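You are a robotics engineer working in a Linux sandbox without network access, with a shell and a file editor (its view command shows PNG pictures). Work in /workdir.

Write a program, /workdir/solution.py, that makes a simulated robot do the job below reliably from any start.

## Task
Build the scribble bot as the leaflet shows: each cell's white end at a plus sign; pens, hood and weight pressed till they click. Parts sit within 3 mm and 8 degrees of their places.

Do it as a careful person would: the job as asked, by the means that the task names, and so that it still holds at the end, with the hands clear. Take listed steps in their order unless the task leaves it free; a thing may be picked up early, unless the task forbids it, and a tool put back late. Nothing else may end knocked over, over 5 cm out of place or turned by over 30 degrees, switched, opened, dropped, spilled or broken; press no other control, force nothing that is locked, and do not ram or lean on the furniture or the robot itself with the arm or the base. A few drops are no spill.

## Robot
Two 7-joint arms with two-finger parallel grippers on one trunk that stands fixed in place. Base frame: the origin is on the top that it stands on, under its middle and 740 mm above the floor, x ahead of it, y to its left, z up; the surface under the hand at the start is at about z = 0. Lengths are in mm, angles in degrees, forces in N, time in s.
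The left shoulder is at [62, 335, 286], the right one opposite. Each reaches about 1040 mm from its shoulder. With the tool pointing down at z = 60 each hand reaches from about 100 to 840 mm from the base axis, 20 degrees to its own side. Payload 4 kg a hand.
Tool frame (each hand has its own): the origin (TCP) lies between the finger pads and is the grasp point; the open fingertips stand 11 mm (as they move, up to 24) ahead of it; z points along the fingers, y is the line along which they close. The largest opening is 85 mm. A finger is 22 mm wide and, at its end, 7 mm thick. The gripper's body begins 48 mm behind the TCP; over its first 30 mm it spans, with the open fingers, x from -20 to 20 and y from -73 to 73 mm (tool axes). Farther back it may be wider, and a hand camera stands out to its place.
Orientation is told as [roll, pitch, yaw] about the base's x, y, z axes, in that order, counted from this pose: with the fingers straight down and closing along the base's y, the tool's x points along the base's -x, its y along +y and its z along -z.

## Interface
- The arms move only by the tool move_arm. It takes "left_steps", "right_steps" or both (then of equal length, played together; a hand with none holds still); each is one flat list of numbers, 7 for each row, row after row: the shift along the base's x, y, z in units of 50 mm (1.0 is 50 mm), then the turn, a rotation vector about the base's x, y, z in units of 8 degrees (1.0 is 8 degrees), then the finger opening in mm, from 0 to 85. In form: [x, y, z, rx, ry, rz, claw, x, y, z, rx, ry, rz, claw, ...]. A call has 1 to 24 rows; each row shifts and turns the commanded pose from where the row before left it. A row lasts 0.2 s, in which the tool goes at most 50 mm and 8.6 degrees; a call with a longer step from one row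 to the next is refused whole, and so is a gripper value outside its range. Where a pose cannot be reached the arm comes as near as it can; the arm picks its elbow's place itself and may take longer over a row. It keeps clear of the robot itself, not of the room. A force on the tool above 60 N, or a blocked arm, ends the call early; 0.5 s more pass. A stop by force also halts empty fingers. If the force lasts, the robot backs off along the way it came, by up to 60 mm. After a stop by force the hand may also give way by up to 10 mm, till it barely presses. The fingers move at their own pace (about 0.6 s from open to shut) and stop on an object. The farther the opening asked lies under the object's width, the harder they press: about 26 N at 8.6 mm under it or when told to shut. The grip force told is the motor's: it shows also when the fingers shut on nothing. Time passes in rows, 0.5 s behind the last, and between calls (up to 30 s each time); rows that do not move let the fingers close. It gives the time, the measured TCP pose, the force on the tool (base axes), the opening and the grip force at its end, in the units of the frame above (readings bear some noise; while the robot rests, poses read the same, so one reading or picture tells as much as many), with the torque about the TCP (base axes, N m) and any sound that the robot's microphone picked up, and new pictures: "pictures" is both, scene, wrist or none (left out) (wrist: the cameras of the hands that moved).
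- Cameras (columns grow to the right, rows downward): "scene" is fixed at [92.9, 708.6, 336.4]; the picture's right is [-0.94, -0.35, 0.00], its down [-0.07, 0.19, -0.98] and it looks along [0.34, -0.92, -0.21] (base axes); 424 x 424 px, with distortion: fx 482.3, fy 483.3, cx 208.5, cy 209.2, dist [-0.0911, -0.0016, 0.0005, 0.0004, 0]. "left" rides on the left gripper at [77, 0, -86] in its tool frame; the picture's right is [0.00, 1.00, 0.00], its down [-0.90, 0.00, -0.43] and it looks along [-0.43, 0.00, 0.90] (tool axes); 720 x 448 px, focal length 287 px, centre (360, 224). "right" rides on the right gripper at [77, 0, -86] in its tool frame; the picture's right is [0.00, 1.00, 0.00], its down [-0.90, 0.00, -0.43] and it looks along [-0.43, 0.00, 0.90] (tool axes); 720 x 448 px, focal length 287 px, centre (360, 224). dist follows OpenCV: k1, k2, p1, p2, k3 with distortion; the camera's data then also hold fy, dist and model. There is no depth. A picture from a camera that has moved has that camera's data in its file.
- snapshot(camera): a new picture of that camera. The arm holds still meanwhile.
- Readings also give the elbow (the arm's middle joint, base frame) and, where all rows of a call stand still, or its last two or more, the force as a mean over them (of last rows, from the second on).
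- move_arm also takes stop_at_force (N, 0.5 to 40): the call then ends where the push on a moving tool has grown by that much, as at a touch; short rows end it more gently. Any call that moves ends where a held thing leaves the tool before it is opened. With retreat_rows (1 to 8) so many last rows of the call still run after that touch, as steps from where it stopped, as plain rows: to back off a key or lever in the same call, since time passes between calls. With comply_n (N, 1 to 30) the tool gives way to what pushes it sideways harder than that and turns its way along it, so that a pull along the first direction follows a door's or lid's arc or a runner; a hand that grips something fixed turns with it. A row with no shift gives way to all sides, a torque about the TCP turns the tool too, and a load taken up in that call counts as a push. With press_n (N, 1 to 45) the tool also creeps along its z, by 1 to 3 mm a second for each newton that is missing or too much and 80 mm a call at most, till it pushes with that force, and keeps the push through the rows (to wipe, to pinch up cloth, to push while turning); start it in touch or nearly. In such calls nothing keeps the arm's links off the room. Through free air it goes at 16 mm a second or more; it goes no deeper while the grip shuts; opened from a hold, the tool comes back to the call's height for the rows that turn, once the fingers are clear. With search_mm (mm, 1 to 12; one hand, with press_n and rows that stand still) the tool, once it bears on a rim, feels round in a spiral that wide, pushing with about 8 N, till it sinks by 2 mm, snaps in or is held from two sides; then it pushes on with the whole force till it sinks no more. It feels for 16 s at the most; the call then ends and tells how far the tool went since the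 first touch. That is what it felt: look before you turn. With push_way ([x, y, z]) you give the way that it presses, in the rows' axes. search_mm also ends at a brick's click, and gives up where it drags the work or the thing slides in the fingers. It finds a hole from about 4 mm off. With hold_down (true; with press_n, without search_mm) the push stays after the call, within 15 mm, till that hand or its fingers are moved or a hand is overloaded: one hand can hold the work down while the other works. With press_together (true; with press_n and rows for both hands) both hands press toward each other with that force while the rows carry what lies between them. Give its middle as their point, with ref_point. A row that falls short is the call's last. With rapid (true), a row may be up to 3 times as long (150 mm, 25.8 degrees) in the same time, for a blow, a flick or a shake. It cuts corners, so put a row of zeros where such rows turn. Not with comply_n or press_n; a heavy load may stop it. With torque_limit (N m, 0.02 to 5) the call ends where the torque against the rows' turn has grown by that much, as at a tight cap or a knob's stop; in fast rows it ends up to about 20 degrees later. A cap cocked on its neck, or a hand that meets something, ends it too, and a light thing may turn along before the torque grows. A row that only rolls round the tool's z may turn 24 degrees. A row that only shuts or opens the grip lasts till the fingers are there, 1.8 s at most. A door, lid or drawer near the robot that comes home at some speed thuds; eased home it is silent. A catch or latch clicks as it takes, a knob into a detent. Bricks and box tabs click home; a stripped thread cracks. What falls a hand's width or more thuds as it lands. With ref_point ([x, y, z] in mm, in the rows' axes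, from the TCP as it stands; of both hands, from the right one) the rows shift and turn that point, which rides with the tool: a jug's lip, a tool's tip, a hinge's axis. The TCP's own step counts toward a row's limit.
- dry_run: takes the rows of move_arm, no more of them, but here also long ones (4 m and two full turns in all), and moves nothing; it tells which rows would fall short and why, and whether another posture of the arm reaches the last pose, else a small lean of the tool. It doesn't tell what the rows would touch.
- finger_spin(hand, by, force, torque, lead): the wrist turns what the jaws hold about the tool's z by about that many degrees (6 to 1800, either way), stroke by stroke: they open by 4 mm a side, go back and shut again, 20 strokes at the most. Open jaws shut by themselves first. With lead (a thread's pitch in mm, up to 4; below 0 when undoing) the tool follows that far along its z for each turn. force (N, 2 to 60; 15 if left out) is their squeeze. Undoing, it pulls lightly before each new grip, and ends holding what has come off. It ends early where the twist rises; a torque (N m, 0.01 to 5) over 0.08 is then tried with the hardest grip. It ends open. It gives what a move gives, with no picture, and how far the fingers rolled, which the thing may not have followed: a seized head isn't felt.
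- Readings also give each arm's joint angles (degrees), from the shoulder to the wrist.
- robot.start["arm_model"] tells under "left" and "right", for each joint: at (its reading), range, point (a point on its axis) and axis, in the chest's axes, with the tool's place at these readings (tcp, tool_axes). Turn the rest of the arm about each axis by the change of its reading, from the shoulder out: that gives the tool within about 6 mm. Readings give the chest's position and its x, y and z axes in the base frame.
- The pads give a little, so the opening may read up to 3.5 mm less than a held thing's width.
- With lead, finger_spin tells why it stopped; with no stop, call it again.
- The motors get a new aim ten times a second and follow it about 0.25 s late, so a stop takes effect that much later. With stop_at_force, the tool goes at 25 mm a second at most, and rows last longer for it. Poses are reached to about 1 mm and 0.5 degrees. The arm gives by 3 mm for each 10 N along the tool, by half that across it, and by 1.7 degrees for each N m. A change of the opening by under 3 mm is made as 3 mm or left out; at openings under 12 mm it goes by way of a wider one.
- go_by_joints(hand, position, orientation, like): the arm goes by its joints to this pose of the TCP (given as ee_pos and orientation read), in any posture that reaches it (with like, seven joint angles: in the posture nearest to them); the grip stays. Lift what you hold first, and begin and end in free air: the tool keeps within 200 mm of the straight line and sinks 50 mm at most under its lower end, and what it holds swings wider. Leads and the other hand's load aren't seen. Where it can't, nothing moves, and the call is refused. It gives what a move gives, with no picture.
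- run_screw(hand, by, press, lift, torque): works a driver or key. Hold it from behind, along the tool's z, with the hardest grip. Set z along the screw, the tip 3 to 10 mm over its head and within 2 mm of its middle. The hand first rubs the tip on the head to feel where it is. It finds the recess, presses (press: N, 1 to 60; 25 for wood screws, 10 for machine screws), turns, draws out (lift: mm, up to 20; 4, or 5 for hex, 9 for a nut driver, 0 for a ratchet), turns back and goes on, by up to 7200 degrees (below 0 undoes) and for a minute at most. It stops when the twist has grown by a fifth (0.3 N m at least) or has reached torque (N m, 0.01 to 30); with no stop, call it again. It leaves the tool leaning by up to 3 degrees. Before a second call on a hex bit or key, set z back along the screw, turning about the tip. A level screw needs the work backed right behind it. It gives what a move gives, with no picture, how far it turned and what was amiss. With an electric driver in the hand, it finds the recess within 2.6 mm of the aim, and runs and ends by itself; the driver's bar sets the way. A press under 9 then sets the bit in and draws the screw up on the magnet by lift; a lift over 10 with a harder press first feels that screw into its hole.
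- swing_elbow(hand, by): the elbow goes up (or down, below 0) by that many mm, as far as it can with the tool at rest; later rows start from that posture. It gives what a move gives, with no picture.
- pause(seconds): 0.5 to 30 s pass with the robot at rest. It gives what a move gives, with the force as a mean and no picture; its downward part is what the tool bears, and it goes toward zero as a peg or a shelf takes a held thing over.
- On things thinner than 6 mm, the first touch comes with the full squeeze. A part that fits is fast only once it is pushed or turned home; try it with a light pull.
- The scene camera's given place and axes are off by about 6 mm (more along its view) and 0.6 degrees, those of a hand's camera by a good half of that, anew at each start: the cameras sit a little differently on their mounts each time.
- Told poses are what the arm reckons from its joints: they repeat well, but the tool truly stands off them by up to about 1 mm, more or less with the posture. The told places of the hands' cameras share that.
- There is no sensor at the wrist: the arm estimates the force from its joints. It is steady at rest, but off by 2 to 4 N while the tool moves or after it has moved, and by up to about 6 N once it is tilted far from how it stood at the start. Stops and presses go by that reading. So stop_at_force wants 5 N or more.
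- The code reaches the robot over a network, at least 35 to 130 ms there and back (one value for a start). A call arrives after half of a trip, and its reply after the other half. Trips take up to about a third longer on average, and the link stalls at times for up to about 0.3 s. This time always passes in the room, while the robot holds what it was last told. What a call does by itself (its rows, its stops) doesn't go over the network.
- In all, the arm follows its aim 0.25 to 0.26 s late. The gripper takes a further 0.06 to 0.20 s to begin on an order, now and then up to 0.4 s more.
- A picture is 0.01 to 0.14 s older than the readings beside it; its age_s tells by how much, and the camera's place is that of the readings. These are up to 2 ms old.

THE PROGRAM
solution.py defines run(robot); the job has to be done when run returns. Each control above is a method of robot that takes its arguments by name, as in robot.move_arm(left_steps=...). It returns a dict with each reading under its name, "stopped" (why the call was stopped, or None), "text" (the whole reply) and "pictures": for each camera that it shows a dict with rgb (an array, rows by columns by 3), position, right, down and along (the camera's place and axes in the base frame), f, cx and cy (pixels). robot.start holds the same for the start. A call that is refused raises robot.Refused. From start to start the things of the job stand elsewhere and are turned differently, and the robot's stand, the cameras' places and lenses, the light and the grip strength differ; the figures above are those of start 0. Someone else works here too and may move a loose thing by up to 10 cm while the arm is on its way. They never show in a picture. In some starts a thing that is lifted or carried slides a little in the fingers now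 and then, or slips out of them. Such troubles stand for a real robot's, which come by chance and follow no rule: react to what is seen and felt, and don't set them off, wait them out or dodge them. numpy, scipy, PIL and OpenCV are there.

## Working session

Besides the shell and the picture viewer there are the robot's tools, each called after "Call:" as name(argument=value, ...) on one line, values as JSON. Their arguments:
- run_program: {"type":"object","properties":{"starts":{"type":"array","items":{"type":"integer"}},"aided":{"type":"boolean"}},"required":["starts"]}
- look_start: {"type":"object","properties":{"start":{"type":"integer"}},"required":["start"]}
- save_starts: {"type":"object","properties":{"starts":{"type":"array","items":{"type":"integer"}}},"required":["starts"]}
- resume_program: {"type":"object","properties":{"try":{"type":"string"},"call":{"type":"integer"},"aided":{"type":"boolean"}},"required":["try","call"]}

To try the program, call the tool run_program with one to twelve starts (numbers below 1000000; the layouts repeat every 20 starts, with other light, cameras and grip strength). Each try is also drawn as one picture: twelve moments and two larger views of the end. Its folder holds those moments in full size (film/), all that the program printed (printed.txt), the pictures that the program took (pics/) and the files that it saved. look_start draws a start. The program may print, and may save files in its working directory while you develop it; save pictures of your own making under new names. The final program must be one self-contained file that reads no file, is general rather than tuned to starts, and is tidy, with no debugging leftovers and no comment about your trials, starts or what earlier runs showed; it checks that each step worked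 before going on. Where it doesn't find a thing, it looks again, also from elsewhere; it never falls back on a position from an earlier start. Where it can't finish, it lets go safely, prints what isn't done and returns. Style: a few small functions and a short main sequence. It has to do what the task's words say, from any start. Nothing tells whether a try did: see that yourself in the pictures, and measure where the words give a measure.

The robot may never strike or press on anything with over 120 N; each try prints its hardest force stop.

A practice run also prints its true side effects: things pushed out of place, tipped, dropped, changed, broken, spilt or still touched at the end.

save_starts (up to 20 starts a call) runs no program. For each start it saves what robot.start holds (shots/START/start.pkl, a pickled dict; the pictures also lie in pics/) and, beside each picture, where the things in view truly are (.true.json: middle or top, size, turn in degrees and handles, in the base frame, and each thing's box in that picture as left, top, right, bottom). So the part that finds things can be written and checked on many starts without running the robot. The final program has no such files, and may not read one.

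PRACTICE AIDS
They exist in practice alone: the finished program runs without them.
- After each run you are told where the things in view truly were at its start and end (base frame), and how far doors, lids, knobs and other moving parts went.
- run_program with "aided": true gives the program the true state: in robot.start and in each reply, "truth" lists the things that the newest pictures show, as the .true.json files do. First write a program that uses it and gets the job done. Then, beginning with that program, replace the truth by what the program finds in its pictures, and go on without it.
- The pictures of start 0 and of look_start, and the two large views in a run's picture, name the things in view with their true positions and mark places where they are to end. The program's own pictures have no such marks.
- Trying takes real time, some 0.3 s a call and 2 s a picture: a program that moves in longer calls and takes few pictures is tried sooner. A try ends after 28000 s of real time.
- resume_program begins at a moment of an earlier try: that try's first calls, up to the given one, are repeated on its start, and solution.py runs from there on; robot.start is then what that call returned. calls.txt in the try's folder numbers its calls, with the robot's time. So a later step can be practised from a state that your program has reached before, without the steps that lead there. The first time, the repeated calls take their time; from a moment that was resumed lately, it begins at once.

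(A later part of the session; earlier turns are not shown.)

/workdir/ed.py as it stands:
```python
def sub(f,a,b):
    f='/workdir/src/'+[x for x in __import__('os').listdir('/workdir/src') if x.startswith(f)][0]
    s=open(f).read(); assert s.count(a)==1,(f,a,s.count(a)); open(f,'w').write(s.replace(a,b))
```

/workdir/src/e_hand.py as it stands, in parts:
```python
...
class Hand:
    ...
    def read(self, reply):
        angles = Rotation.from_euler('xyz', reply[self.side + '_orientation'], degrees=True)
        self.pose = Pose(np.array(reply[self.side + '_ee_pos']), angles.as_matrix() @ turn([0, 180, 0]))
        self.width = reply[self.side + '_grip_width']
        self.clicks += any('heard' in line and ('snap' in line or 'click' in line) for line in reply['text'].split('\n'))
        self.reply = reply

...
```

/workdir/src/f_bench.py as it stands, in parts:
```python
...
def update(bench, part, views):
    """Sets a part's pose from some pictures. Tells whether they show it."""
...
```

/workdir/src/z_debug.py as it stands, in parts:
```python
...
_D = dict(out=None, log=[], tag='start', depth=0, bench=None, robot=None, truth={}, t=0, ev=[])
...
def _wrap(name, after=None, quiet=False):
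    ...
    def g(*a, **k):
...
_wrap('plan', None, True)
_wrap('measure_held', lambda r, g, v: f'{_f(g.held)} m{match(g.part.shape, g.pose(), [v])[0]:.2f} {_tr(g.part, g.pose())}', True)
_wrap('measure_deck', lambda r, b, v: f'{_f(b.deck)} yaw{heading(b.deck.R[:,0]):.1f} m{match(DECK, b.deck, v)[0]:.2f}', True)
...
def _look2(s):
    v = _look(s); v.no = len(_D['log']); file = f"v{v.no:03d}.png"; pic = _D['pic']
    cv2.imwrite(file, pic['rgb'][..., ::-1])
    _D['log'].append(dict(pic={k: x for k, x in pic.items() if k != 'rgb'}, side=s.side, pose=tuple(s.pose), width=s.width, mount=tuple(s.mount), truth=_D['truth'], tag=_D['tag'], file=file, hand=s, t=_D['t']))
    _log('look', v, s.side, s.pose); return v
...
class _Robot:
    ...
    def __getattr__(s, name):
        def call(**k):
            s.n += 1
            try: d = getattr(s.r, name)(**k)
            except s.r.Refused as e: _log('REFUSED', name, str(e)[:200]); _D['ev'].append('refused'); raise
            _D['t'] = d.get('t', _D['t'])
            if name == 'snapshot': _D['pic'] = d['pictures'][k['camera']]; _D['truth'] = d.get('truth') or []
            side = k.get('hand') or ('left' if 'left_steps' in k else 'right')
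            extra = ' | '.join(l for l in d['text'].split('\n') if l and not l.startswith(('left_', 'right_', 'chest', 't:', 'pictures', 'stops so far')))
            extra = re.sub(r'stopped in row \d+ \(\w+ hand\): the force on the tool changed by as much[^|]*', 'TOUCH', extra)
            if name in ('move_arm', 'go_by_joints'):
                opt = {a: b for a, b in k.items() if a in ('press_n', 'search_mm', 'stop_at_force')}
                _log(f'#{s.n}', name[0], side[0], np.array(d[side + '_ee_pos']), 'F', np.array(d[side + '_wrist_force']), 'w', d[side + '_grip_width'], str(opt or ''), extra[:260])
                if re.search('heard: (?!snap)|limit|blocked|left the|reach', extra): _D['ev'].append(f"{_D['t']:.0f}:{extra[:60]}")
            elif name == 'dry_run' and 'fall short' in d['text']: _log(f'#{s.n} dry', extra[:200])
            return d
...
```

```bash
cd /workdir && cat > lg.sh <<'E'
#!/bin/bash
# lg.sh run t0 t1 [all] : compact log
d=$(ls -d runs/*$1* | tail -1)
awk -v a=${2:-0} -v b=${3:-99999} '$1>=a && $1<=b' $d/out.txt | if [ -z "$4" ]; then grep -v -E "recognise|look v|update  |^ *[0-9.]+ +(locate|line_up|pick|deliver|insert|set_down|in_seat|survey) " | grep -v -E '#[0-9]+ [gm] .* w [0-9.]+ *$'; else cat; fi | sed -E -e 's/ +/ /g' -e 's/\[ /[/g' -e 's/\([0-9.]+s\)//' -e 's/-> None//' -e "s/[{}']//g" | cut -c1-${W:-210}
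E
chmod +x lg.sh; ./lg.sh 013 140 900
```

```text
 143.8 #91 m l [285. 325.9 269.9] F [-0.7 -1.5 -0.6] w 85.30 left joints allow a turn about the tools z of: [20.0, -360.0]
 147.9 #96 m l [485.3 325.5 270.4] F [-2.1 -0.6 -0.8] w 85.30 left joints allow a turn about the tools z of: [20.0, -360.0]
 149.0 find_furniture  <[329.6 0.4 -0. ] ax[0 0 100] hx-0> <[499.3 -8.4 -0. ] ax[0 0 100] hx0> 
 149.0 update -> True cell <[263.8 121.8 18.9] ax[-100 7 0] hx-94> TRUTH[263.0, 121.0, 19.0] yaw175.0 tilt0 err[0.8 0.8 -0.1] 
 149.0 update -> True cell <[305.8 255. 18.9] ax[-97 22 0] hx-103> TRUTH[304.0, 255.0, 20.0] yaw168.0 tilt3 err[1.8 -0. -1.1] 
 149.0 update -> True motor <[320. 151.3 36.3] ax[0 0 100] hx-28> TRUTH[320.0, 151.0, 41.0] yaw-25.0 tilt0 err[0. 0.3 -0.3] 
 149.0 update -> True hood <[414.1 -297.7 28.5] ax[0 0 100] hx-17> TRUTH[415.0, -298.0, 29.0] yaw-144.0 tilt0 err[-0.9 0.3 -0.5] 
 149.0 update -> True green pen <[385.1 154.8 57. ] ax[0 0 100] hx-16> TRUTH[385.0, 155.0, 57.0] yaw-90.0 tilt0 err[0.1 -0.2 0. ] 
 149.0 update -> True blue pen <[385.7 209.5 57. ] ax[0 0 100] hx-15> TRUTH[385.0, 210.0, 57.0] yaw-90.0 tilt0 err[0.7 -0.5 0. ] 
 149.0 update -> True red pen <[385.1 265.9 57. ] ax[0 0 100] hx-15> TRUTH[385.0, 265.0, 57.0] yaw-90.0 tilt0 err[0.1 0.9 0. ] 
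 149.0 update -> True weight <[215.8 -23.6 18. ] ax[0 0 100] hx-3> TRUTH[216.0, -24.0, 18.0] yaw-2.0 tilt0 err[-0.2 0.4 0. ] 
 149.0 install cell
 173.7 #101 m l [263. 121.2 99.7] F [-0.6 0. -0.7] w 85.30 left joints allow a turn about the tools z of: [120.0, -360.0]
 176.3 #104 m l [262.5 120.7 260.3] F [-0.8 0.9 -2. ] w 85.30 left joints allow a turn about the tools z of: [40.0, -310.0]
 181.0 #107 m l [348.2 110.6 99.8] F [-0.3 1.1 -0.8] w 85.30 left joints allow a turn about the tools z of: [160.0, -330.0]
 183.7 #110 m l [347.6 110.5 260. ] F [-0.6 -0.2 -2.8] w 85.30 left joints allow a turn about the tools z of: [100.0, -270.0]
 195.3 #113 m l [263.9 122.5 100.2] F [0. 0.1 -0.2] w 85.30 left joints allow a turn about the tools z of: [360.0, -150.0]
 196.3 update -> True cell <[263.7 121.1 18.9] ax[-100 8 0] hx-95> TRUTH[263.0, 121.0, 19.0] yaw175.0 tilt0 err[0.7 0.1 -0.1] 
 196.3 plan -> [G(right cell w14 held<[0. 0. 20.2] ax[-100 0 0] hx90>) Goal(seat 0 <[345.8 32.2 69. ] ax[0 100 0] hx180>)] 
 199.4 #116 m r [430.4 -450.2 379.9] F [2.4 3. 1.2] w 23.10 right joints allow a turn about the tools z of: [230.0, -130.0]
 201.5 #117 m l [263.6 122.7 379.7] F [-1.2 0.1 -1.2] w 85.30 left joints allow a turn about the tools z of: [280.0, -70.0]
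 218.1 #122 m r [263.6 121.4 88.6] F [1.5 3.5 1.1] w 23.10 right joints allow a turn about the tools z of: [150.0, -300.0]
 219.1 lastlook <[263.6 120.8 18.9] ax[-100 10 0] hx-96> d [-0.1 -0.3 -0. ] 0.79
 220.0 #125 m r [263.5 120.5 74.5] F [2.3 1.5 1.6] w 23.10 right joints allow a turn about the tools z of: [150.0, -300.0]
 222.2 #126 m r [263.8 120.8 38.8] F [0.3 3.2 0.1] w 23.10 stop_at_force: 8 right joints allow a turn about the tools z of: [150.0, -300.0]
 223.3 #127 m r [263.5 121.1 39.2] F [3.2 3. 2.3] w 14.00 right joints allow a turn about the tools z of: [150.0, -300.0]
 225.0 #128 m r [263.1 120.5 260.9] F [3.4 2.5 -0.7] w 14.00 right joints allow a turn about the tools z of: [150.0, -290.0]
 230.3 #131 m r [346.4 32.3 172.4] F [2.9 1.5 1.9] w 14.00 right joints allow a turn about the tools z of: [90.0, -360.0]
 231.3 measure_held  <[-1.5 -0.1 20.1] ax[-100 0 -4] hx90> m0.71 TRUTH[347.0, 34.0, 154.0] yaw90.0 tilt0 err[-0.5 -0.1 -1.4] 
 231.3 measure_deck  <[329.8 0.1 -0. ] ax[0 0 100] hx-0> yaw-0.2 m0.74 
 232.6 #134 m r [345.3 31.9 115.2] F [2.1 0.1 1.1] w 14.00 right joints allow a turn about the tools z of: [90.0, -360.0]
 233.6 measure_held  <[-2.5 -0.1 20.7] ax[-100 -1 -1] hx90> m0.82 TRUTH[346.0, 32.0, 97.0] yaw90.0 tilt2 err[-0.6 1.5 -2.2] 
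 233.6 measure_deck  <[329.5 0.5 -0. ] ax[0 0 100] hx-0> yaw-0.3 m0.68 
 234.7 #137 m r [345.6 29.8 108.6] F [3.8 1.7 1.1] w 14.00 right joints allow a turn about the tools z of: [90.0, -360.0]
 236.4 #138 m r [345.4 30.1 88. ] F [1.2 2.1 3.6] w 14.00 stop_at_force: 6 right joints allow a turn about the tools z of: [90.0, -360.0] | TOUCH
 237.8 #139 m r [345.7 30.5 87.8] F [0.5 0.3 8.6] w 14.00 press_n: 8 right joints allow a turn about the tools z of: [90.0, -360.0]
 239.7 #140 m r [345.7 30.5 87.8] F [1.6 2.1 2.6] w 18.70 right joints allow a turn about the tools z of: [90.0, -360.0]
 241.2 #141 m r [345.4 29.7 257.7] F [2.2 1.3 2.3] w 18.70 right joints allow a turn about the tools z of: [40.0, -360.0]
 257.5 #144 m r [325.9 26. 190. ] F [1.9 2.2 0.6] w 85.30 right joints allow a turn about the tools z of: [360.0, -90.0]
 259.6 #147 m r [326. 26.2 260.5] F [1. 2.2 -0.8] w 85.30 right joints allow a turn about the tools z of: [360.0, -30.0]
 270.3 #150 m r [365.9 39.4 190.5] F [1.1 3.2 0.3] w 85.30 right joints allow a turn about the tools z of: [200.0, -260.0]
 271.4 install  
 271.4 install cell
 273.3 #153 m r [365.4 39.7 380.2] F [1.2 2.3 0.5] w 85.30 right joints allow a turn about the tools z of: [160.0, -240.0]
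 290.6 #158 m l [253.5 188.2 99.8] F [-0.7 0.2 -0.8] w 85.30 left joints allow a turn about the tools z of: [360.0, -120.0]
 293.2 #161 m l [253.9 186.6 260.3] F [-0.4 0.6 -2.1] w 85.30 left joints allow a turn about the tools z of: [340.0, -20.0]
 308.6 #164 m l [390.4 243.5 99.6] F [-1.9 0.1 -0.4] w 85.30 left joints allow a turn about the tools z of: [140.0, -350.0]
 311.2 #167 m l [389.8 243.9 260.2] F [-0.5 1.3 -1.6] w 85.30 left joints allow a turn about the tools z of: [70.0, -290.0]
 325.4 #170 m l [388.6 265.5 100. ] F [0.5 0.7 -0.4] w 85.30 left joints allow a turn about the tools z of: [360.0, -120.0]
 326.4 update -> True cell <[304.4 255.2 18.9] ax[-97 23 0] hx-103> TRUTH[304.0, 255.0, 20.0] yaw168.0 tilt3 err[0.4 0.2 -1.1] 
 326.4 plan -> [G(right cell w14 held<[-0. -0. 21.5] ax[100 0 0] hx-90>) Goal(seat 0 <[313.7 32.8 69. ] ax[-1 -100 0] hx-0>)] 
 329.5 #173 m r [429.9 -449.6 380. ] F [2. 1.6 -0.9] w 23.70 right joints allow a turn about the tools z of: [230.0, -130.0]
 331.5 #174 m l [389. 265.3 380.2] F [-0.1 -0.4 -1.6] w 85.30 left joints allow a turn about the tools z of: [300.0, -40.0]
 347.3 #179 m r [304.3 254.7 90.1] F [1. 2.1 -0.1] w 23.70 right joints allow a turn about the tools z of: [300.0, -90.0]
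 348.4 lastlook <[306.1 254.7 18.9] ax[-98 22 0] hx-103> d [-0.3 0.5 0. ] 0.91
 349.2 #182 m r [306.2 255. 75.8] F [-0.5 1.8 0.7] w 23.70 right joints allow a turn about the tools z of: [300.0, -90.0]
 351.4 #183 m r [306.2 255.1 40.3] F [2.4 1.4 1.5] w 23.70 stop_at_force: 8 right joints allow a turn about the tools z of: [300.0, -100.0]
 352.4 #184 m r [306.2 255. 40.3] F [2.5 1.4 1.4] w 14.00 right joints allow a turn about the tools z of: [300.0, -100.0]
 353.9 #185 m r [305.9 253.9 259.9] F [1.2 1.3 -0.2] w 14.00 right joints allow a turn about the tools z of: [290.0, -80.0]
 367.9 #188 m r [313.3 32.5 174.9] F [2.2 -0.7 2. ] w 14.00 right joints allow a turn about the tools z of: [90.0, -360.0]
 369.0 measure_held  <[-0. 0.1 21.1] ax[100 0 -4] hx-90> m0.63 TRUTH[314.0, 30.0, 155.0] yaw-90.0 tilt3 err[-0.6 2.7 -1.5] 
 369.0 measure_deck  <[329.6 0.1 -0. ] ax[0 0 100] hx-0> yaw-0.4 m0.73 
 370.2 #191 m r [314.6 30.9 115.3] F [-0.2 2.3 0.2] w 14.00 right joints allow a turn about the tools z of: [90.0, -360.0]
 371.3 measure_held  <[0.6 -0.1 20.9] ax[100 0 -8] hx-90> m0.69 TRUTH[315.0, 29.0, 96.0] yaw-91.0 tilt1 err[-0.6 2.5 -0.9] 
 371.3 measure_deck  <[329.7 0.4 0. ] ax[0 0 100] hx-0> yaw-0.3 m0.68 
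 372.2 #194 m r [313.4 31.8 107.8] F [-0.2 2.3 -1. ] w 14.00 right joints allow a turn about the tools z of: [90.0, -360.0]
 374.0 #195 m r [313.9 32.3 89.7] F [0.8 1.1 0.9] w 14.00 stop_at_force: 6 right joints allow a turn about the tools z of: [90.0, -360.0] | TOUCH
 375.4 #196 m r [313.9 32.6 89. ] F [0.9 0.7 6.6] w 14.00 press_n: 8 right joints allow a turn about the tools z of: [90.0, -360.0]
 377.2 #197 m r [313.9 32.5 89. ] F [0.9 1. 0. ] w 18.70 right joints allow a turn about the tools z of: [90.0, -360.0]
 378.6 #198 m r [313.2 31.7 255.9] F [2.6 2.4 0.9] w 18.70 right joints allow a turn about the tools z of: [40.0, -360.0]
 395.2 #201 m r [294.7 26.8 190.3] F [0.8 1.6 1.9] w 85.30 right joints allow a turn about the tools z of: [360.0, -90.0]
 397.6 #204 m r [294.8 26.6 260.3] F [1.8 1.7 0. ] w 85.30 right joints allow a turn about the tools z of: [360.0, -40.0]
 408.2 #207 m r [333.9 40.7 190.2] F [0.2 3.8 1.5] w 85.30 right joints allow a turn about the tools z of: [200.0, -270.0]
 409.3 install  
 409.3 install motor
 411.1 #210 m r [333.2 39.8 380.1] F [2.8 2.7 0.7] w 85.30 right joints allow a turn about the tools z of: [150.0, -250.0]
 420.6 #215 m l [278.5 219.3 100.2] F [-1.1 0.2 0.6] w 85.30 left joints allow a turn about the tools z of: [180.0, -360.0]
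 423.2 #218 m l [277.9 218.1 260.1] F [-0.1 0.7 -2.4] w 85.30 left joints allow a turn about the tools z of: [80.0, -270.0]
 426.2 #221 m l [399.8 147.5 99.8] F [0.9 0.5 0.6] w 85.30 left joints allow a turn about the tools z of: [150.0, -330.0]
 428.8 #224 m l [400.1 148.4 260.2] F [-1.3 -0.4 -1.8] w 85.30 left joints allow a turn about the tools z of: [90.0, -280.0]
 436.8 #227 m l [282.3 222.5 99.9] F [-0.1 -0.6 -0.6] w 85.30 left joints allow a turn about the tools z of: [300.0, -250.0]
 437.9 update -> True motor <[319.9 150.7 36.3] ax[0 0 100] hx-9> TRUTH[320.0, 151.0, 41.0] yaw-25.0 tilt0 err[-0.1 -0.3 -0.3] 
 437.9 plan -> [G(left motor w27.6 held<[0. 0. 25.9] ax[0 0 -100] hx-141>) Goal(seat 0 <[329.6 -21.6 86.8] ax[0 0 100] hx120>)] 
 441.6 #230 m l [282.2 222.4 100.1] F [0. -0.6 -0.9] w 37.20 left joints allow a turn about the tools z of: [300.0, -250.0]
 443.0 #231 m l [282.2 221.9 260.5] F [-0.6 -0.3 -1.7] w 37.20 left joints allow a turn about the tools z of: [200.0, -150.0]
 452.4 #234 m l [319.6 150.8 112.5] F [-0.9 1.5 0. ] w 37.20 left joints allow a turn about the tools z of: [140.0, -360.0]
 453.4 lastlook <[320.2 151.2 36.3] ax[0 0 100] hx-9> d [0.4 0.5 -0. ] 0.82
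 454.3 #237 m l [319.7 151.7 97.4] F [-0.2 -0.3 0.4] w 37.20 left joints allow a turn about the tools z of: [140.0, -360.0]
 456.5 #238 m l [320.5 151.3 61.6] F [-0.6 -0.6 0.6] w 37.20 stop_at_force: 8 left joints allow a turn about the tools z of: [130.0, -360.0]
 457.6 #239 m l [320.2 151.6 61.7] F [-1. -0.3 0.2] w 27.60 left joints allow a turn about the tools z of: [130.0, -360.0]
 459.2 #240 m l [319.4 151.6 260.1] F [-1.3 0.4 -3. ] w 27.60 left joints allow a turn about the tools z of: [60.0, -290.0]
 468.4 #243 m l [329.2 -21.7 202.8] F [-1.2 0.1 -0.8] w 27.60 left joints allow a turn about the tools z of: [270.0, -200.0]
 469.4 measure_held  <[0.1 0.1 25.6] ax[1 0 -100] hx-141> m0.81 TRUTH[329.0, -22.0, 182.0] yaw105.0 tilt0 err[0.1 0.3 -0.3] 
 469.4 measure_deck  <[330.2 0.1 0. ] ax[0 0 100] hx-0> yaw-0.2 m0.76 
 470.6 #246 m l [329.9 -22.1 146.1] F [-0.5 -0.9 -0.8] w 27.60 left joints allow a turn about the tools z of: [270.0, -200.0]
 471.7 measure_held  <[0.2 0. 25.7] ax[0 0 -100] hx-141> m0.79 TRUTH[330.0, -22.0, 125.0] yaw105.0 tilt0 err[0.4 -0.1 -0.5] 
 471.7 measure_deck  <[330.4 -0.3 0. ] ax[0 0 100] hx-0> yaw-0.2 m0.63 
 472.7 #249 m l [329.4 -21.7 136.7] F [-0.5 0.4 0.4] w 27.60 left joints allow a turn about the tools z of: [260.0, -200.0]
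 474.7 #250 m l [330.3 -22.3 112.4] F [-1.4 1. 1. ] w 27.60 stop_at_force: 6 left joints allow a turn about the tools z of: [260.0, -200.0] | TOUCH
 476.1 #251 m l [330.3 -22.4 112.4] F [-2.8 2.9 9. ] w 27.60 press_n: 8 left joints allow a turn about the tools z of: [260.0, -200.0]
 477.5 #252 m l [330.3 -22.3 112.3] F [-1.2 0.6 0.5] w 32.50 left joints allow a turn about the tools z of: [260.0, -200.0]
 478.8 #253 m l [329.2 -21.9 257.3] F [-0.8 0.4 -2.1] w 32.50 left joints allow a turn about the tools z of: [260.0, -200.0]
 488.1 #256 m l [320.3 -26.9 190.3] F [0. -0.6 -1. ] w 84.80 left joints allow a turn about the tools z of: [130.0, -340.0]
 490.3 #259 m l [319.7 -26.8 260.3] F [-0.9 0. -1.6] w 84.80 left joints allow a turn about the tools z of: [130.0, -340.0]
 500.9 #262 m l [340.9 -17.8 190.1] F [-0.4 0.3 -0.4] w 84.80 left joints allow a turn about the tools z of: [310.0, -160.0]
 502.0 install  
 502.0 install hood
 503.9 #265 m l [340.6 -18.2 380.9] F [-0.2 0.3 -2.4] w 84.80 left joints allow a turn about the tools z of: [290.0, -110.0]
 522.2 #270 m r [366.6 -230.3 100.1] F [1. 0.6 2.3] w 85.30 right joints allow a turn about the tools z of: [110.0, -360.0]
 524.8 #273 m r [367. -231.3 260.6] F [0.3 3.2 -0.4] w 85.30 right joints allow a turn about the tools z of: [40.0, -320.0]
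 534.3 #276 m r [379.7 -371.7 100.1] F [2.1 3.1 1.1] w 85.30 right joints allow a turn about the tools z of: [260.0, -240.0]
 536.9 #279 m r [379.6 -372.1 260.7] F [0.8 3.1 0.2] w 85.30 right joints allow a turn about the tools z of: [180.0, -170.0]
 540.5 #282 m r [379.5 -223.8 100. ] F [0.5 3.3 0.2] w 85.30 right joints allow a turn about the tools z of: [230.0, -270.0]
 541.6 update -> True hood <[414.7 -297.8 28.5] ax[0 0 100] hx-16> TRUTH[415.0, -298.0, 29.0] yaw-144.0 tilt0 err[-0.3 0.2 -0.5] 
 541.6 plan -> [G(right hood w40.6 held<[0. 0. 16.6] ax[0 0 -100] hx-29>) Goal(seat 0 <[330.3 -22.3 92.5] ax[0 0 100] hx15>)] 
 545.3 #285 m r [379.6 -223.8 100.1] F [0.5 3.4 0.2] w 49.10 right joints allow a turn about the tools z of: [230.0, -270.0]
 546.6 #286 m r [379.7 -223.6 259.9] F [0.7 2.4 1.9] w 49.10 right joints allow a turn about the tools z of: [160.0, -200.0]
 550.4 #289 m r [414.5 -298. 95.3] F [0.9 3.4 0.1] w 49.10 right joints allow a turn about the tools z of: [190.0, -290.0]
 551.5 lastlook <[414.5 -297.3 28.5] ax[0 0 100] hx-16> d [-0.2 -0.5 0. ] 0.71
 552.4 #292 m r [414.2 -297.3 79.8] F [1.8 1.4 0.6] w 49.10 right joints allow a turn about the tools z of: [190.0, -290.0]
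 554.3 #293 m r [414.8 -297.2 45.6] F [2. -0.1 0.6] w 49.10 stop_at_force: 8 right joints allow a turn about the tools z of: [190.0, -290.0]
 556.0 #294 m r [414.8 -297.2 45.5] F [1.9 0. 0.7] w 40.30 right joints allow a turn about the tools z of: [190.0, -290.0]
 557.7 #295 m r [414.7 -296.8 259.8] F [1.6 0.6 1.4] w 40.30 right joints allow a turn about the tools z of: [130.0, -230.0]
 559.5 #296 g r [399.8 -153.2 260.6] F [1.3 -0.7 0.9] w 0.00 heard: thud | stopped (right hand): the held thing left the tool; the commanded pose is now the measured one
 564.9 #299 m r [320.8 -132.1 99.9] F [1.2 1.6 0.2] w 85.30 right joints allow a turn about the tools z of: [130.0, -360.0]
 567.5 #302 m r [320.5 -131.8 260.5] F [1.7 1. -0.7] w 85.30 right joints allow a turn about the tools z of: [60.0, -300.0]
 576.8 #305 m r [420. -232.3 100. ] F [-0.6 1. 2.1] w 85.30 right joints allow a turn about the tools z of: [270.0, -220.0]
 579.4 #308 m r [419.5 -232.1 260.2] F [1.8 0.9 0.1] w 84.80 right joints allow a turn about the tools z of: [210.0, -160.0]
 582.7 #311 m r [325.7 -120.7 99.7] F [0.3 1.7 1.2] w 84.80 right joints allow a turn about the tools z of: [250.0, -250.0]
 583.7 update -> False hood <[399.5 -153.5 30. ] ax[0 1 100] hx-0> TRUTH[489.0, -164.0, 26.0] yaw-14.0 tilt151 err[-89.5 10.5 4. ] 
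 586.7 #314 m r [325.7 -120.2 260.5] F [2.1 0.4 -1.4] w 84.80 right joints allow a turn about the tools z of: [180.0, -180.0]
 591.4 #317 m r [434.5 -226.8 269.9] F [0.3 2.4 -0.2] w 85.30 right joints allow a turn about the tools z of: [250.0, -120.0]
 595.3 #322 m r [234.6 -226.8 269.5] F [0.6 2.5 1.4] w 85.30 right joints allow a turn about the tools z of: [330.0, -220.0]
 599.5 #327 m r [254. -21.9 269.9] F [1.6 2.1 1.3] w 85.30 right joints allow a turn about the tools z of: [200.0, -160.0]
 603.5 #332 m r [454.5 -21.8 270.1] F [-0.3 2.7 0.3] w 85.30 right joints allow a turn about the tools z of: [260.0, -180.0]
 605.9 #335 m r [454.1 -21.5 379.9] F [2.5 2.4 -0.2] w 84.80 right joints allow a turn about the tools z of: [240.0, -150.0]
 618.1 #340 m l [433.7 188. 270.1] F [-0.8 2. -0.5] w 84.80 left joints allow a turn about the tools z of: [340.0, -80.0]
 622.0 #345 m l [233.6 187.8 269.8] F [1.1 -0.8 -0.9] w 84.80 left joints allow a turn about the tools z of: [360.0, -60.0]
 627.6 #350 m l [253.5 392.1 269.5] F [-0.2 -1.9 -0.9] w 84.80 left joints allow a turn about the tools z of: [330.0, -120.0]
 631.6 #355 m l [453.5 392.2 270.2] F [-2.2 1.1 -1.9] w 84.80 left joints allow a turn about the tools z of: [310.0, -110.0]
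 632.6 update -> True hood <[488.4 -163.7 24.3] ax[48 1 87] hx92> TRUTH[489.0, -164.0, 26.0] yaw-14.0 tilt151 err[-0.6 0.3 -1.7] 
 635.8 #358 m l [453.8 392.1 380.2] F [-1. 0.4 -2.1] w 84.80 left joints allow a turn about the tools z of: [300.0, -110.0]
 650.1 #363 m r [413.5 -200.3 99.7] F [2.4 3. -1. ] w 84.80 right joints allow a turn about the tools z of: [180.0, -300.0]
 652.7 #366 m r [413.9 -200.5 260.6] F [1.3 1.9 -0.3] w 85.30 right joints allow a turn about the tools z of: [120.0, -300.0]
 658.0 #369 m r [456.5 -175.1 100. ] F [1.1 3.2 0.7] w 85.30 right joints allow a turn about the tools z of: [230.0, -240.0]
 660.5 #372 m r [457.1 -175.7 260.1] F [-0.9 2.7 0. ] w 85.30 right joints allow a turn about the tools z of: [230.0, -240.0]
 665.6 #375 m r [408.1 -183.9 99.9] F [1.5 1.4 1.8] w 85.30 right joints allow a turn about the tools z of: [300.0, -180.0]
 666.7 update -> True hood <[491.2 -165.1 16.5] ax[0 0 100] hx-15> TRUTH[489.0, -164.0, 26.0] yaw-14.0 tilt151 err[2.2 -1.1 -9.5] 
 666.7 plan -> [G(right hood w40.6 held<[-3. -0. 20.3] ax[0 0 -100] hx-165>) Goal(seat 0 <[330.3 -22.3 92.5] ax[0 0 100] hx-45>)] 
 669.6 #378 m r [407.7 -183.3 100.3] F [1.6 2.3 1.7] w 49.90 right joints allow a turn about the tools z of: [300.0, -180.0]
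 671.0 #379 m r [408. -183. 259.9] F [1.4 2.9 2.2] w 49.90 right joints allow a turn about the tools z of: [240.0, -120.0]
 678.2 #382 m r [489. -165.2 87.1] F [1.3 2.7 0.9] w 49.90 right joints allow a turn about the tools z of: [360.0, -70.0]
 679.3 lastlook <[493. -163.4 16.5] ax[0 0 100] hx-15> d [-0.2 -0.2 0. ] 0.61
 680.1 #385 m r [489.6 -163.7 72.1] F [1.1 1. 1.6] w 49.90 right joints allow a turn about the tools z of: [360.0, -70.0]
 682.3 #386 m r [490. -163.2 36.6] F [0.3 0.8 3.5] w 49.90 stop_at_force: 8 right joints allow a turn about the tools z of: [360.0, -70.0]
 683.9 #387 m r [489.6 -163.4 36.4] F [2.3 1.3 0.6] w 40.00 right joints allow a turn about the tools z of: [360.0, -70.0]
 685.5 #388 m r [489.5 -163.3 259.9] F [1. 1.7 -0.1] w 40.00 right joints allow a turn about the tools z of: [360.0, -20.0]
 689.9 #391 m r [327.1 -20. 226.7] F [0.5 1.6 2.1] w 40.00 right joints allow a turn about the tools z of: [340.0, -140.0]
 691.0 measure_held  <[0.6 -0.1 9.5] ax[-51 -1 -86] hx-162> m0.77 TRUTH[326.0, -20.0, 217.0] yaw-45.0 tilt151 err[0.4 -0.1 0.1] 
 691.0 measure_deck  <[330.1 -0.4 0. ] ax[0 0 100] hx-0> yaw-0.1 m0.69 
 692.6 #394 m r [326.5 -19.8 157. ] F [2.4 3.1 1.2] w 39.50 right joints allow a turn about the tools z of: [220.0, -130.0]
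 693.7 measure_held  <[3.7 -0. 9.9] ax[-50 0 -87] hx-162> m0.67 TRUTH[327.0, -21.0, 147.0] yaw-44.0 tilt176 err[1.3 -0.2 -0.8] 
 693.7 measure_deck  <[330.4 -0.4 0. ] ax[0 0 100] hx-0> yaw-0.0 m0.60 
 694.6 #397 m r [329.2 -21.9 150.7] F [1.3 1. 0.6] w 39.50 right joints allow a turn about the tools z of: [220.0, -130.0]
 696.3 #398 m r [329.2 -22.3 133.2] F [1.5 -0.8 3. ] w 39.50 stop_at_force: 6 right joints allow a turn about the tools z of: [210.0, -140.0] | TOUCH
 697.6 #399 m r [329.1 -21.9 133.2] F [0.8 -1.8 9.6] w 39.50 press_n: 8 right joints allow a turn about the tools z of: [210.0, -140.0]
 714.4 #400 m r [328.8 -21.4 132.6] F [-0.1 1.3 9.1] w 39.50 press_n: 10, search_mm: 4 right joints allow a turn about the tools z of: [210.0, -140.0] | the right tool went since the first touch: [-0.2, 0.3, -0
 715.5 #401 m r [329.2 -21.4 256.4] F [1.9 2.6 1.8] w 39.50 right joints allow a turn about the tools z of: [290.0, -120.0]
 715.5 plan -> [G(right hood w40.6 held<[3.7 -0. 9.9] ax[-50 0 -87] hx-162>) Goal(board 4 <[407.6 -247.6 28.5] ax[0 0 100] hx-150>)] 
 721.7 #404 m r [408.1 -246.2 108.6] F [-0.5 1.5 0.8] w 39.50 right joints allow a turn about the tools z of: [270.0, -210.0]
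 722.8 measure_held  <[7.2 0. 6.5] ax[-39 0 -92] hx-163> m0.77 TRUTH[410.0, -244.0, 99.0] yaw-150.0 tilt171 err[0.5 0. 0.8] 
 724.0 #407 m r [404.8 -250. 49. ] F [1.7 1.5 -0.1] w 39.50 right joints allow a turn about the tools z of: [270.0, -210.0]
 725.1 measure_held  <[7.2 0.1 6.5] ax[-39 0 -92] hx-163> m0.65 TRUTH[408.0, -247.0, 40.0] yaw-149.0 tilt178 err[-0.4 0.1 0.3] 
 726.6 #410 m r [405.7 -250.4 38.9] F [2.2 1.7 3.8] w 39.50 stop_at_force: 6 right joints allow a turn about the tools z of: [270.0, -210.0] | TOUCH
 727.6 #411 m r [405.6 -250.4 38.8] F [2.1 1.6 3. ] w 49.70 right joints allow a turn about the tools z of: [270.0, -210.0]
 729.1 #412 m r [405. -251.2 260.2] F [0.5 1.8 1.4] w 49.70 right joints allow a turn about the tools z of: [270.0, -200.0]
 735.0 #415 m r [334.3 -281.8 99.8] F [2.8 3.8 0.2] w 85.30 right joints allow a turn about the tools z of: [220.0, -320.0]
 737.6 #418 m r [333.9 -281.6 260.6] F [0.8 1.8 0.2] w 85.30 right joints allow a turn about the tools z of: [120.0, -220.0]
 740.6 #421 m r [428.6 -169.2 99.5] F [1.3 1.8 1.3] w 85.30 right joints allow a turn about the tools z of: [170.0, -300.0]
 743.2 #424 m r [428.2 -169.2 260.5] F [0.1 3.1 -0.7] w 85.30 right joints allow a turn about the tools z of: [120.0, -300.0]
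 752.0 #427 m r [330.2 -270. 100.1] F [1.6 3.2 1.9] w 85.30 right joints allow a turn about the tools z of: [340.0, -200.0]
 753.1 update -> True hood <[408.1 -248. 28.5] ax[0 0 -100] hx-18> TRUTH[408.0, -248.0, 29.0] yaw-149.0 tilt180 err[0.1 0. -0.5] 
 753.1 plan -> [G(right hood w40.6 held<[-0.5 -0. 10.1] ax[-71 0 71] hx128>) Goal(board 145 <[279.6 -219.6 32.3] ax[50 -87 0] hx30>)] 
 758.2 #430 m r [330.3 -270. 100.3] F [1.5 3.1 2. ] w 49.10 right joints allow a turn about the tools z of: [340.0, -200.0]
 759.8 #431 m r [330.4 -269.7 260.2] F [1.9 1.4 0.7] w 49.10 right joints allow a turn about the tools z of: [240.0, -100.0]
 765.6 #434 m r [411.7 -253.7 85.7] F [0.9 -0.2 -1.4] w 49.10 right joints allow a turn about the tools z of: [360.0, -120.0]
 766.7 lastlook <[408.3 -247.9 28.5] ax[0 0 -100] hx-18> d [0.1 0. 0. ] 0.63
 767.6 #437 m r [412. -253.7 70.7] F [-1.3 2.7 0.5] w 49.10 right joints allow a turn about the tools z of: [360.0, -120.0]
 769.5 #438 m r [411.8 -254. 35.9] F [0.6 3. -1.9] w 49.10 stop_at_force: 8 right joints allow a turn about the tools z of: [360.0, -110.0]
 771.0 #439 m r [412. -254. 36.] F [0.8 2. -2.1] w 40.80 right joints allow a turn about the tools z of: [360.0, -110.0]
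 772.5 #440 m r [411.1 -253.4 260.1] F [0.9 1.5 -1.3] w 40.80 right joints allow a turn about the tools z of: [340.0, -130.0]
 781.0 #443 m r [275.5 -213.1 109. ] F [0.3 0.8 2.7] w 40.80 right joints allow a turn about the tools z of: [190.0, -210.0]
 782.0 measure_held  <[4.2 0.1 10.6] ax[-43 1 90] hx134> m0.61 TRUTH[279.0, -220.0, 102.0] yaw-150.0 tilt90 err[-1.1 3. -2.9] 
 783.4 #446 m r [275.6 -213.3 53.2] F [3.2 -0.2 2. ] w 40.80 right joints allow a turn about the tools z of: [100.0, -210.0]
 784.4 measure_held  <[3.5 0.1 10.9] ax[-46 1 89] hx134> m0.55 TRUTH[281.0, -221.0, 49.0] yaw-151.0 tilt71 err[-1.2 0.7 -3.8] 
 785.6 #449 m r [276. -212.6 52.1] F [1.8 1.3 3.2] w 40.80 stop_at_force: 6 right joints allow a turn about the tools z of: [110.0, -210.0] | TOUCH
 786.6 #450 m r [276. -212.8 52.1] F [1.8 -0.7 3.9] w 49.90 right joints allow a turn about the tools z of: [110.0, -210.0]
 788.3 #451 m r [276.1 -212.9 260.4] F [3.2 0.9 2.3] w 49.90 right joints allow a turn about the tools z of: [230.0, -180.0]
 798.6 #454 m r [356. -219.3 99.3] F [1.8 0.4 1.7] w 85.30 right joints allow a turn about the tools z of: [110.0, -360.0]
 801.2 #457 m r [356.9 -218.7 260.5] F [0.9 3.3 0.1] w 85.30 right joints allow a turn about the tools z of: [30.0, -320.0]
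 808.2 #460 m r [241.5 -153.3 100.4] F [1.1 1.6 0.2] w 85.30 right joints allow a turn about the tools z of: [230.0, -320.0]
 810.8 #463 m r [241.1 -154. 260.1] F [-0.3 2.7 0.6] w 85.30 right joints allow a turn about the tools z of: [130.0, -220.0]
 818.9 #466 m r [241.3 -152.7 99.5] F [0.7 2.1 1.2] w 85.30 right joints allow a turn about the tools z of: [110.0, -360.0]
 820.0 update -> True hood <[283.2 -230.9 32.3] ax[48 -88 0] hx29> TRUTH[283.0, -232.0, 33.0] yaw-151.0 tilt90 err[0.2 1.1 -0.7] 
 820.0 plan -> [G(right hood w40.6 held<[-2.8 0. 15.4] ax[71 0 -71] hx-87>) Goal(board 4 <[407.6 -247.6 28.5] ax[0 0 100] hx0>)] 
 824.4 #469 m r [241.3 -152.7 99.8] F [0.7 1.2 0.2] w 49.90 right joints allow a turn about the tools z of: [110.0, -360.0]
 825.7 #470 m r [241.4 -152.9 260.2] F [0.2 2.6 0. ] w 49.90 right joints allow a turn about the tools z of: [10.0, -340.0]
 834.7 #473 m r [289.5 -242.6 91.3] F [1.2 2.5 1.1] w 49.90 right joints allow a turn about the tools z of: [210.0, -320.0]
 835.8 lastlook <[281.8 -229.4 32.3] ax[48 -88 0] hx29> d [-0.4 0.6 0. ] 0.84
 836.6 #476 m r [287.9 -240.2 76.3] F [0.9 2.7 -0.8] w 49.90 right joints allow a turn about the tools z of: [210.0, -320.0]
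 838.8 #477 m r [288. -240.2 40.9] F [1.5 3.2 0.2] w 49.90 stop_at_force: 8 right joints allow a turn about the tools z of: [210.0, -310.0]
 840.4 #478 m r [287.7 -240.3 40.8] F [-0.7 0.3 0.4] w 40.30 right joints allow a turn about the tools z of: [210.0, -310.0]
 842.0 #479 m r [287.2 -240.8 259.8] F [0.9 0.9 -1.6] w 40.30 right joints allow a turn about the tools z of: [150.0, -350.0]
 850.4 #482 m r [406.3 -239.7 110.1] F [0.7 1.3 1.2] w 40.30 right joints allow a turn about the tools z of: [130.0, -360.0]
 851.5 measure_held  <[-1. 0. 14.] ax[65 1 -76] hx-86> m0.58 TRUTH[407.0, -248.0, 101.0] yaw-166.0 tilt0 err[0. -0.8 -0.5] 
 852.6 #485 m r [407.5 -239.3 51.3] F [1.7 1.5 3.2] w 40.30 right joints allow a turn about the tools z of: [120.0, -360.0]
 853.6 measure_held  <[-0.6 -0.1 13.8] ax[64 0 -77] hx-86> m0.51 TRUTH[408.0, -247.0, 41.0] yaw-165.0 tilt5 err[-0.2 -0.9 -0. ] 
 855.2 #488 m r [407.1 -238.8 41.5] F [0.9 2.6 3. ] w 40.30 stop_at_force: 6 right joints allow a turn about the tools z of: [120.0, -360.0] | TOUCH
 856.2 #489 m r [407. -238.8 41.4] F [0.9 2.8 2.1] w 49.10 right joints allow a turn about the tools z of: [120.0, -360.0]
 857.7 #490 m r [405.8 -239.3 260.3] F [3.1 0. 2.9] w 49.10 right joints allow a turn about the tools z of: [40.0, -340.0]
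 868.8 #493 m r [427.7 -326.4 99.2] F [-0.2 3.5 0.8] w 85.30 right joints allow a turn about the tools z of: [280.0, -200.0]
 871.4 #496 m r [427.9 -326.2 260.6] F [0.6 1.9 0.2] w 85.30 right joints allow a turn about the tools z of: [220.0, -140.0]
 874.7 #499 m r [334.4 -213.7 99.4] F [0.4 3. 0.4] w 85.30 right joints allow a turn about the tools z of: [270.0, -240.0]
 877.3 #502 m r [334.2 -214.2 260.3] F [-0.4 1.4 0.4] w 85.30 right joints allow a turn about the tools z of: [190.0, -160.0]
 885.4 #505 m r [328.6 -225.7 100.2] F [1.8 3.5 0.6] w 85.30 right joints allow a turn about the tools z of: [170.0, -360.0]
 886.4 update -> True hood <[407.2 -245.2 28.5] ax[0 0 100] hx-15> TRUTH[407.0, -245.0, 29.0] yaw-164.0 tilt0 err[0.2 -0.2 -0.5] 
 886.4 plan -> [G(right hood w40.6 held<[-0. 0. 16.6] ax[0 0 -100] hx60>) Goal(seat 0 <[330.4 -22.4 92.5] ax[0 0 100] hx-105>)] 
 889.3 #508 m r [329.1 -225.6 100.3] F [0.6 2.7 1.4] w 49.10 right joints allow a turn about the tools z of: [170.0, -360.0]
 890.6 #509 m r [329.3 -225. 260.5] F [0.8 2.2 2.3] w 49.10 right joints allow a turn about the tools z of: [70.0, -270.0]
 899.4 #512 m r [407.7 -245.1 94.9] F [3. 2.9 1.4] w 49.10 right joints allow a turn about the tools z of: [280.0, -210.0]
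```

View /workdir/runs/013_start1/film.png

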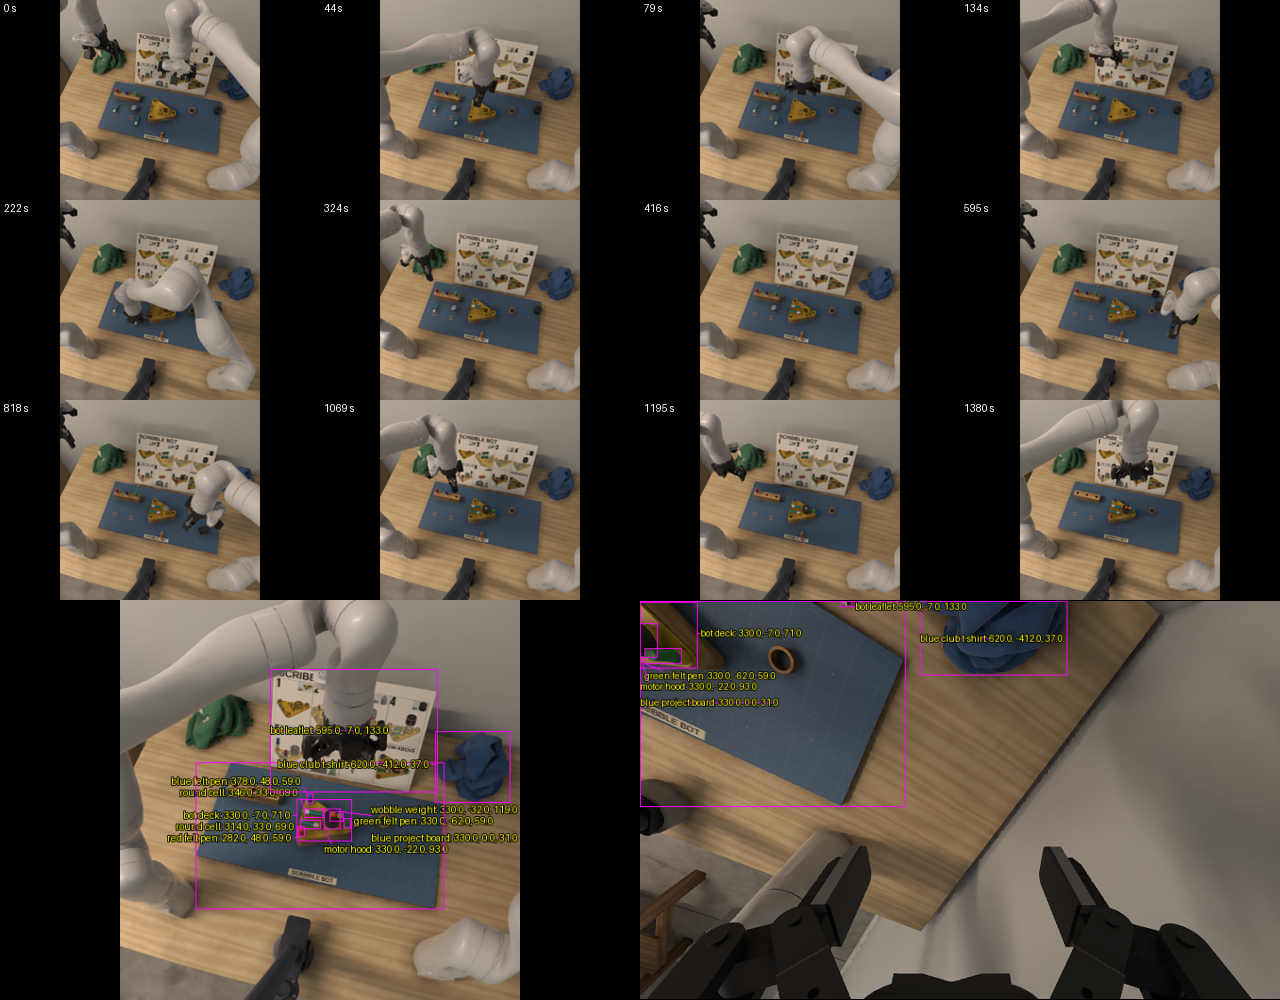

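```bash
cd /workdir && python3 - <<'E'
from ed import sub
sub('z',"'pictures', 'stops so far')))","'pictures', 'stops so far', 'left joints', 'right joints')))")
sub('z',"_D['log'].append(dict(","v.rec = len(_D['log']); _D['log'].append(dict(")
sub('z',"_wrap('measure_held',","""_mh = measure_held
def measure_held(g, v):
    prior = g.held; _mh(g, v); _D['log'][v.rec].update(part=g.part.name, prior=tuple(prior), held=tuple(g.held), hold=tuple(g.hold))
_wrap('measure_held',""")
s=open('lg.sh').read().replace("| if [","| sed -E 's/(left|right) joints allow[^]]*\\]//' | if [").replace("(locate|line_up|pick|deliver|insert|set_down|in_seat|survey) \"","(locate|line_up|pick|deliver|insert|set_down|in_seat|survey|install) [^-]|(locate|line_up|survey|install) ->\"")
open('lg.sh','w').write(s)
E
./lg.sh 013 900 | grep -v -E "update|plan|measure_deck|lastlook|pick|deliver" ; ./lg.sh 013 0 900 | grep in_seat; grep -B1 measure_held runs/013_start1/out.txt | grep -o 'look v[0-9]*' | tr '\n' ' '
```

```text
 903.5 #516 m r [407.1 -244.8 44.7] F [1.4 2.5 -0.4] w 49.10 stop_at_force: 8 
 915.4 measure_held  <[-0.3 0. 16. ] ax[-1 0 -100] hx60> m0.90 TRUTH[331.0, -23.0, 207.0] yaw106.0 tilt0 err[-0.7 0.9 -0.4] 
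 917.6 measure_held  <[-0.2 0. 15.8] ax[-1 0 -100] hx60> m0.79 TRUTH[330.0, -23.0, 148.0] yaw106.0 tilt1 err[-0.1 0.8 0.5] 
 921.5 #528 m r [330.5 -21.9 109.7] F [1. 2.7 2.4] w 40.80 stop_at_force: 6 | TOUCH
 922.9 #529 m r [330.5 -21.8 109.5] F [-0.2 1.6 8.2] w 40.80 press_n: 8 
 924.2 #530 m r [330. -21.6 108.5] F [-2.7 0.2 21.2] w 40.80 press_n: 22 | heard: snap
 924.2 insert -> True 
 955.1 in_seat -> True hood d[-0.3 -0.3 0.5] rot[0.3 0.2 0. ] m0.65 TRUTH[330.0, -22.0, 93.0] yaw106.0 tilt0 err[0. -0.1 -0. ] 
1012.1 #572 m l [383.9 154.9 101.8] F [-1. 0.5 1. ] w 22.40 stop_at_force: 8 
1023.0 measure_held  <[0.2 0.1 45.9] ax[-1 0 -100] hx29> m0.83 TRUTH[330.0, -61.0, 189.0] yaw-1.0 tilt0 err[-0.1 -0.9 -0. ] 
1025.2 measure_held  <[0.1 0. 45.9] ax[-2 0 -100] hx29> m0.81 TRUTH[330.0, -61.0, 131.0] yaw-1.0 tilt1 err[0.2 -1. 0.1] 
1029.7 #584 m l [330.5 -61.8 105.3] F [-1.4 -1.6 -0.7] w 14.00 stop_at_force: 6 | heard: snap | TOUCH
1031.0 #585 m l [330.5 -61.9 104.8] F [-2.5 0.1 8.8] w 14.00 press_n: 8 
1031.0 insert -> True 
1063.0 in_seat -> True green pen d[0.6 -0. 0.4] rot[-0.4 -1.5 0. ] m0.78 TRUTH[330.0, -62.0, 59.0] yaw-1.0 tilt0 err[1.1 0.4 0.4] 
1117.9 #625 m l [384.8 210. 102.7] F [-0.3 0. 0.6] w 22.40 stop_at_force: 8 
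1131.6 measure_held  <[0.5 -0. 45.3] ax[-1 0 -100] hx-135> m0.75 TRUTH[379.0, 49.0, 189.0] yaw59.0 tilt0 err[0.3 -0. 0.1] 
1133.8 measure_held  <[0.3 0. 44.9] ax[0 0 -100] hx-135> m0.77 TRUTH[378.0, 48.0, 131.0] yaw60.0 tilt1 err[-0.2 0.5 0.3] 
1138.3 #637 m l [377.4 48.9 105.9] F [-0.6 -0.4 0.5] w 14.00 stop_at_force: 6 | TOUCH
1139.6 #638 m l [377.9 48.4 105.7] F [-1.9 0.8 8.2] w 14.00 press_n: 8 
1141.0 #639 m l [378.1 48.4 104.7] F [-4.5 4. 22.4] w 14.00 press_n: 22 | heard: snap
1141.0 insert -> True 
1167.8 in_seat -> True blue pen d[-1. -0.3 0.1] rot[-0.3 1. -0.1] m0.84 TRUTH[378.0, 48.0, 59.0] yaw60.0 tilt0 err[-1. 0.4 0.1] 
1215.5 #679 m l [385.2 264.9 102.3] F [-0.6 0.8 0.5] w 22.90 stop_at_force: 8 
1231.8 measure_held  <[0.4 0. 44.8] ax[0 0 -100] hx-150> m0.80 TRUTH[282.0, 48.0, 189.0] yaw92.0 tilt0 err[0. 0.6 0.6] 
1234.0 measure_held  <[0.5 0. 44.4] ax[1 0 -100] hx-150> m0.87 TRUTH[281.0, 48.0, 131.0] yaw92.0 tilt0 err[0.5 0.7 0.5] 
1238.5 #691 m l [281.4 48.2 105.6] F [-1. 0.6 0.6] w 14.00 stop_at_force: 6 | TOUCH
1239.8 #692 m l [281.6 48. 105.4] F [-1.9 0.4 6.9] w 14.00 press_n: 8 
1241.2 #693 m l [281.3 48. 104.3] F [-4.8 4.8 22.3] w 14.00 press_n: 22 | heard: snap
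1241.2 insert -> True 
1268.5 in_seat -> True red pen d[1.1 0.5 0.7] rot[0.7 -1.5 0.1] m0.78 TRUTH[282.0, 48.0, 59.0] yaw92.0 tilt0 err[0.8 1. 0.7] 
1317.6 #733 m l [207. -23.2 37.8] F [-1.8 -0.1 0.9] w 22.90 stop_at_force: 8 
1335.8 measure_held  <[-9.3 -0.1 19.4] ax[1 0 -100] hx-179> m0.89 TRUTH[330.0, -31.0, 196.0] yaw-90.0 tilt0 err[0. 0.1 0.2] 
1338.1 measure_held  <[-9.1 -0.1 19.2] ax[1 0 -100] hx-179> m0.87 TRUTH[329.0, -31.0, 138.0] yaw-90.0 tilt1 err[0.4 0.4 0.1] 
1340.5 #745 m l [329.6 -22.5 139.1] F [-1.2 0.3 -0.3] w 14.00 stop_at_force: 6 | TOUCH
1341.8 #746 m l [329.8 -22.7 139. ] F [-2.2 1.2 7.3] w 14.00 press_n: 8 
1343.2 #747 m l [330.1 -22.9 136.5] F [-4.2 3.7 19.4] w 14.00 press_n: 22 
1344.5 #748 m l [330.2 -23.3 133.5] F [-5. 4.8 26.5] w 14.00 press_n: 28 
1345.9 #749 m l [330.3 -23.3 133.3] F [-6.3 6.5 34.5] w 14.00 press_n: 35 | heard: snap
1345.9 insert -> True 
1347.8 #750 m l [330.2 -23.3 133.7] F [-0.7 0.7 -0.6] w 18.70 | heard: pop
1378.5 in_seat -> True weight d[0.5 -0.3 1.3] rot[0.6 0.2 0. ] m1.04 TRUTH[330.0, -32.0, 119.0] yaw-91.0 tilt0 err[-0.1 1.1 0.3] 
 271.4 in_seat -> True cell d[0.5 -1.5 -0. ] rot[0.6 -0.2 0.3] m0.92 TRUTH[346.0, 32.0, 69.0] yaw90.0 tilt0 err[0.1 -0.9 -0. ] 
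 409.3 in_seat -> True cell d[0.4 0.3 0.2] rot[0.5 0. 0.3] m0.93 TRUTH[314.0, 32.0, 69.0] yaw-90.0 tilt0 err[0.2 1. 0.2] 
 502.0 in_seat -> True motor d[0.6 0.2 0.3] rot[1. -1.2 -5.5] m0.78 TRUTH[331.0, -23.0, 91.0] yaw105.0 tilt0 err[-0.2 0.8 0.5] 
look v20 look v21 look v28 look v29 look v36 look v37 look v59 look v60 look v61 look v62 look v67 look v68 look v73 look v74 look v79 look v80 look v87 look v88 look v95 look v96 look v103 look v104 look v111 look v112 
```

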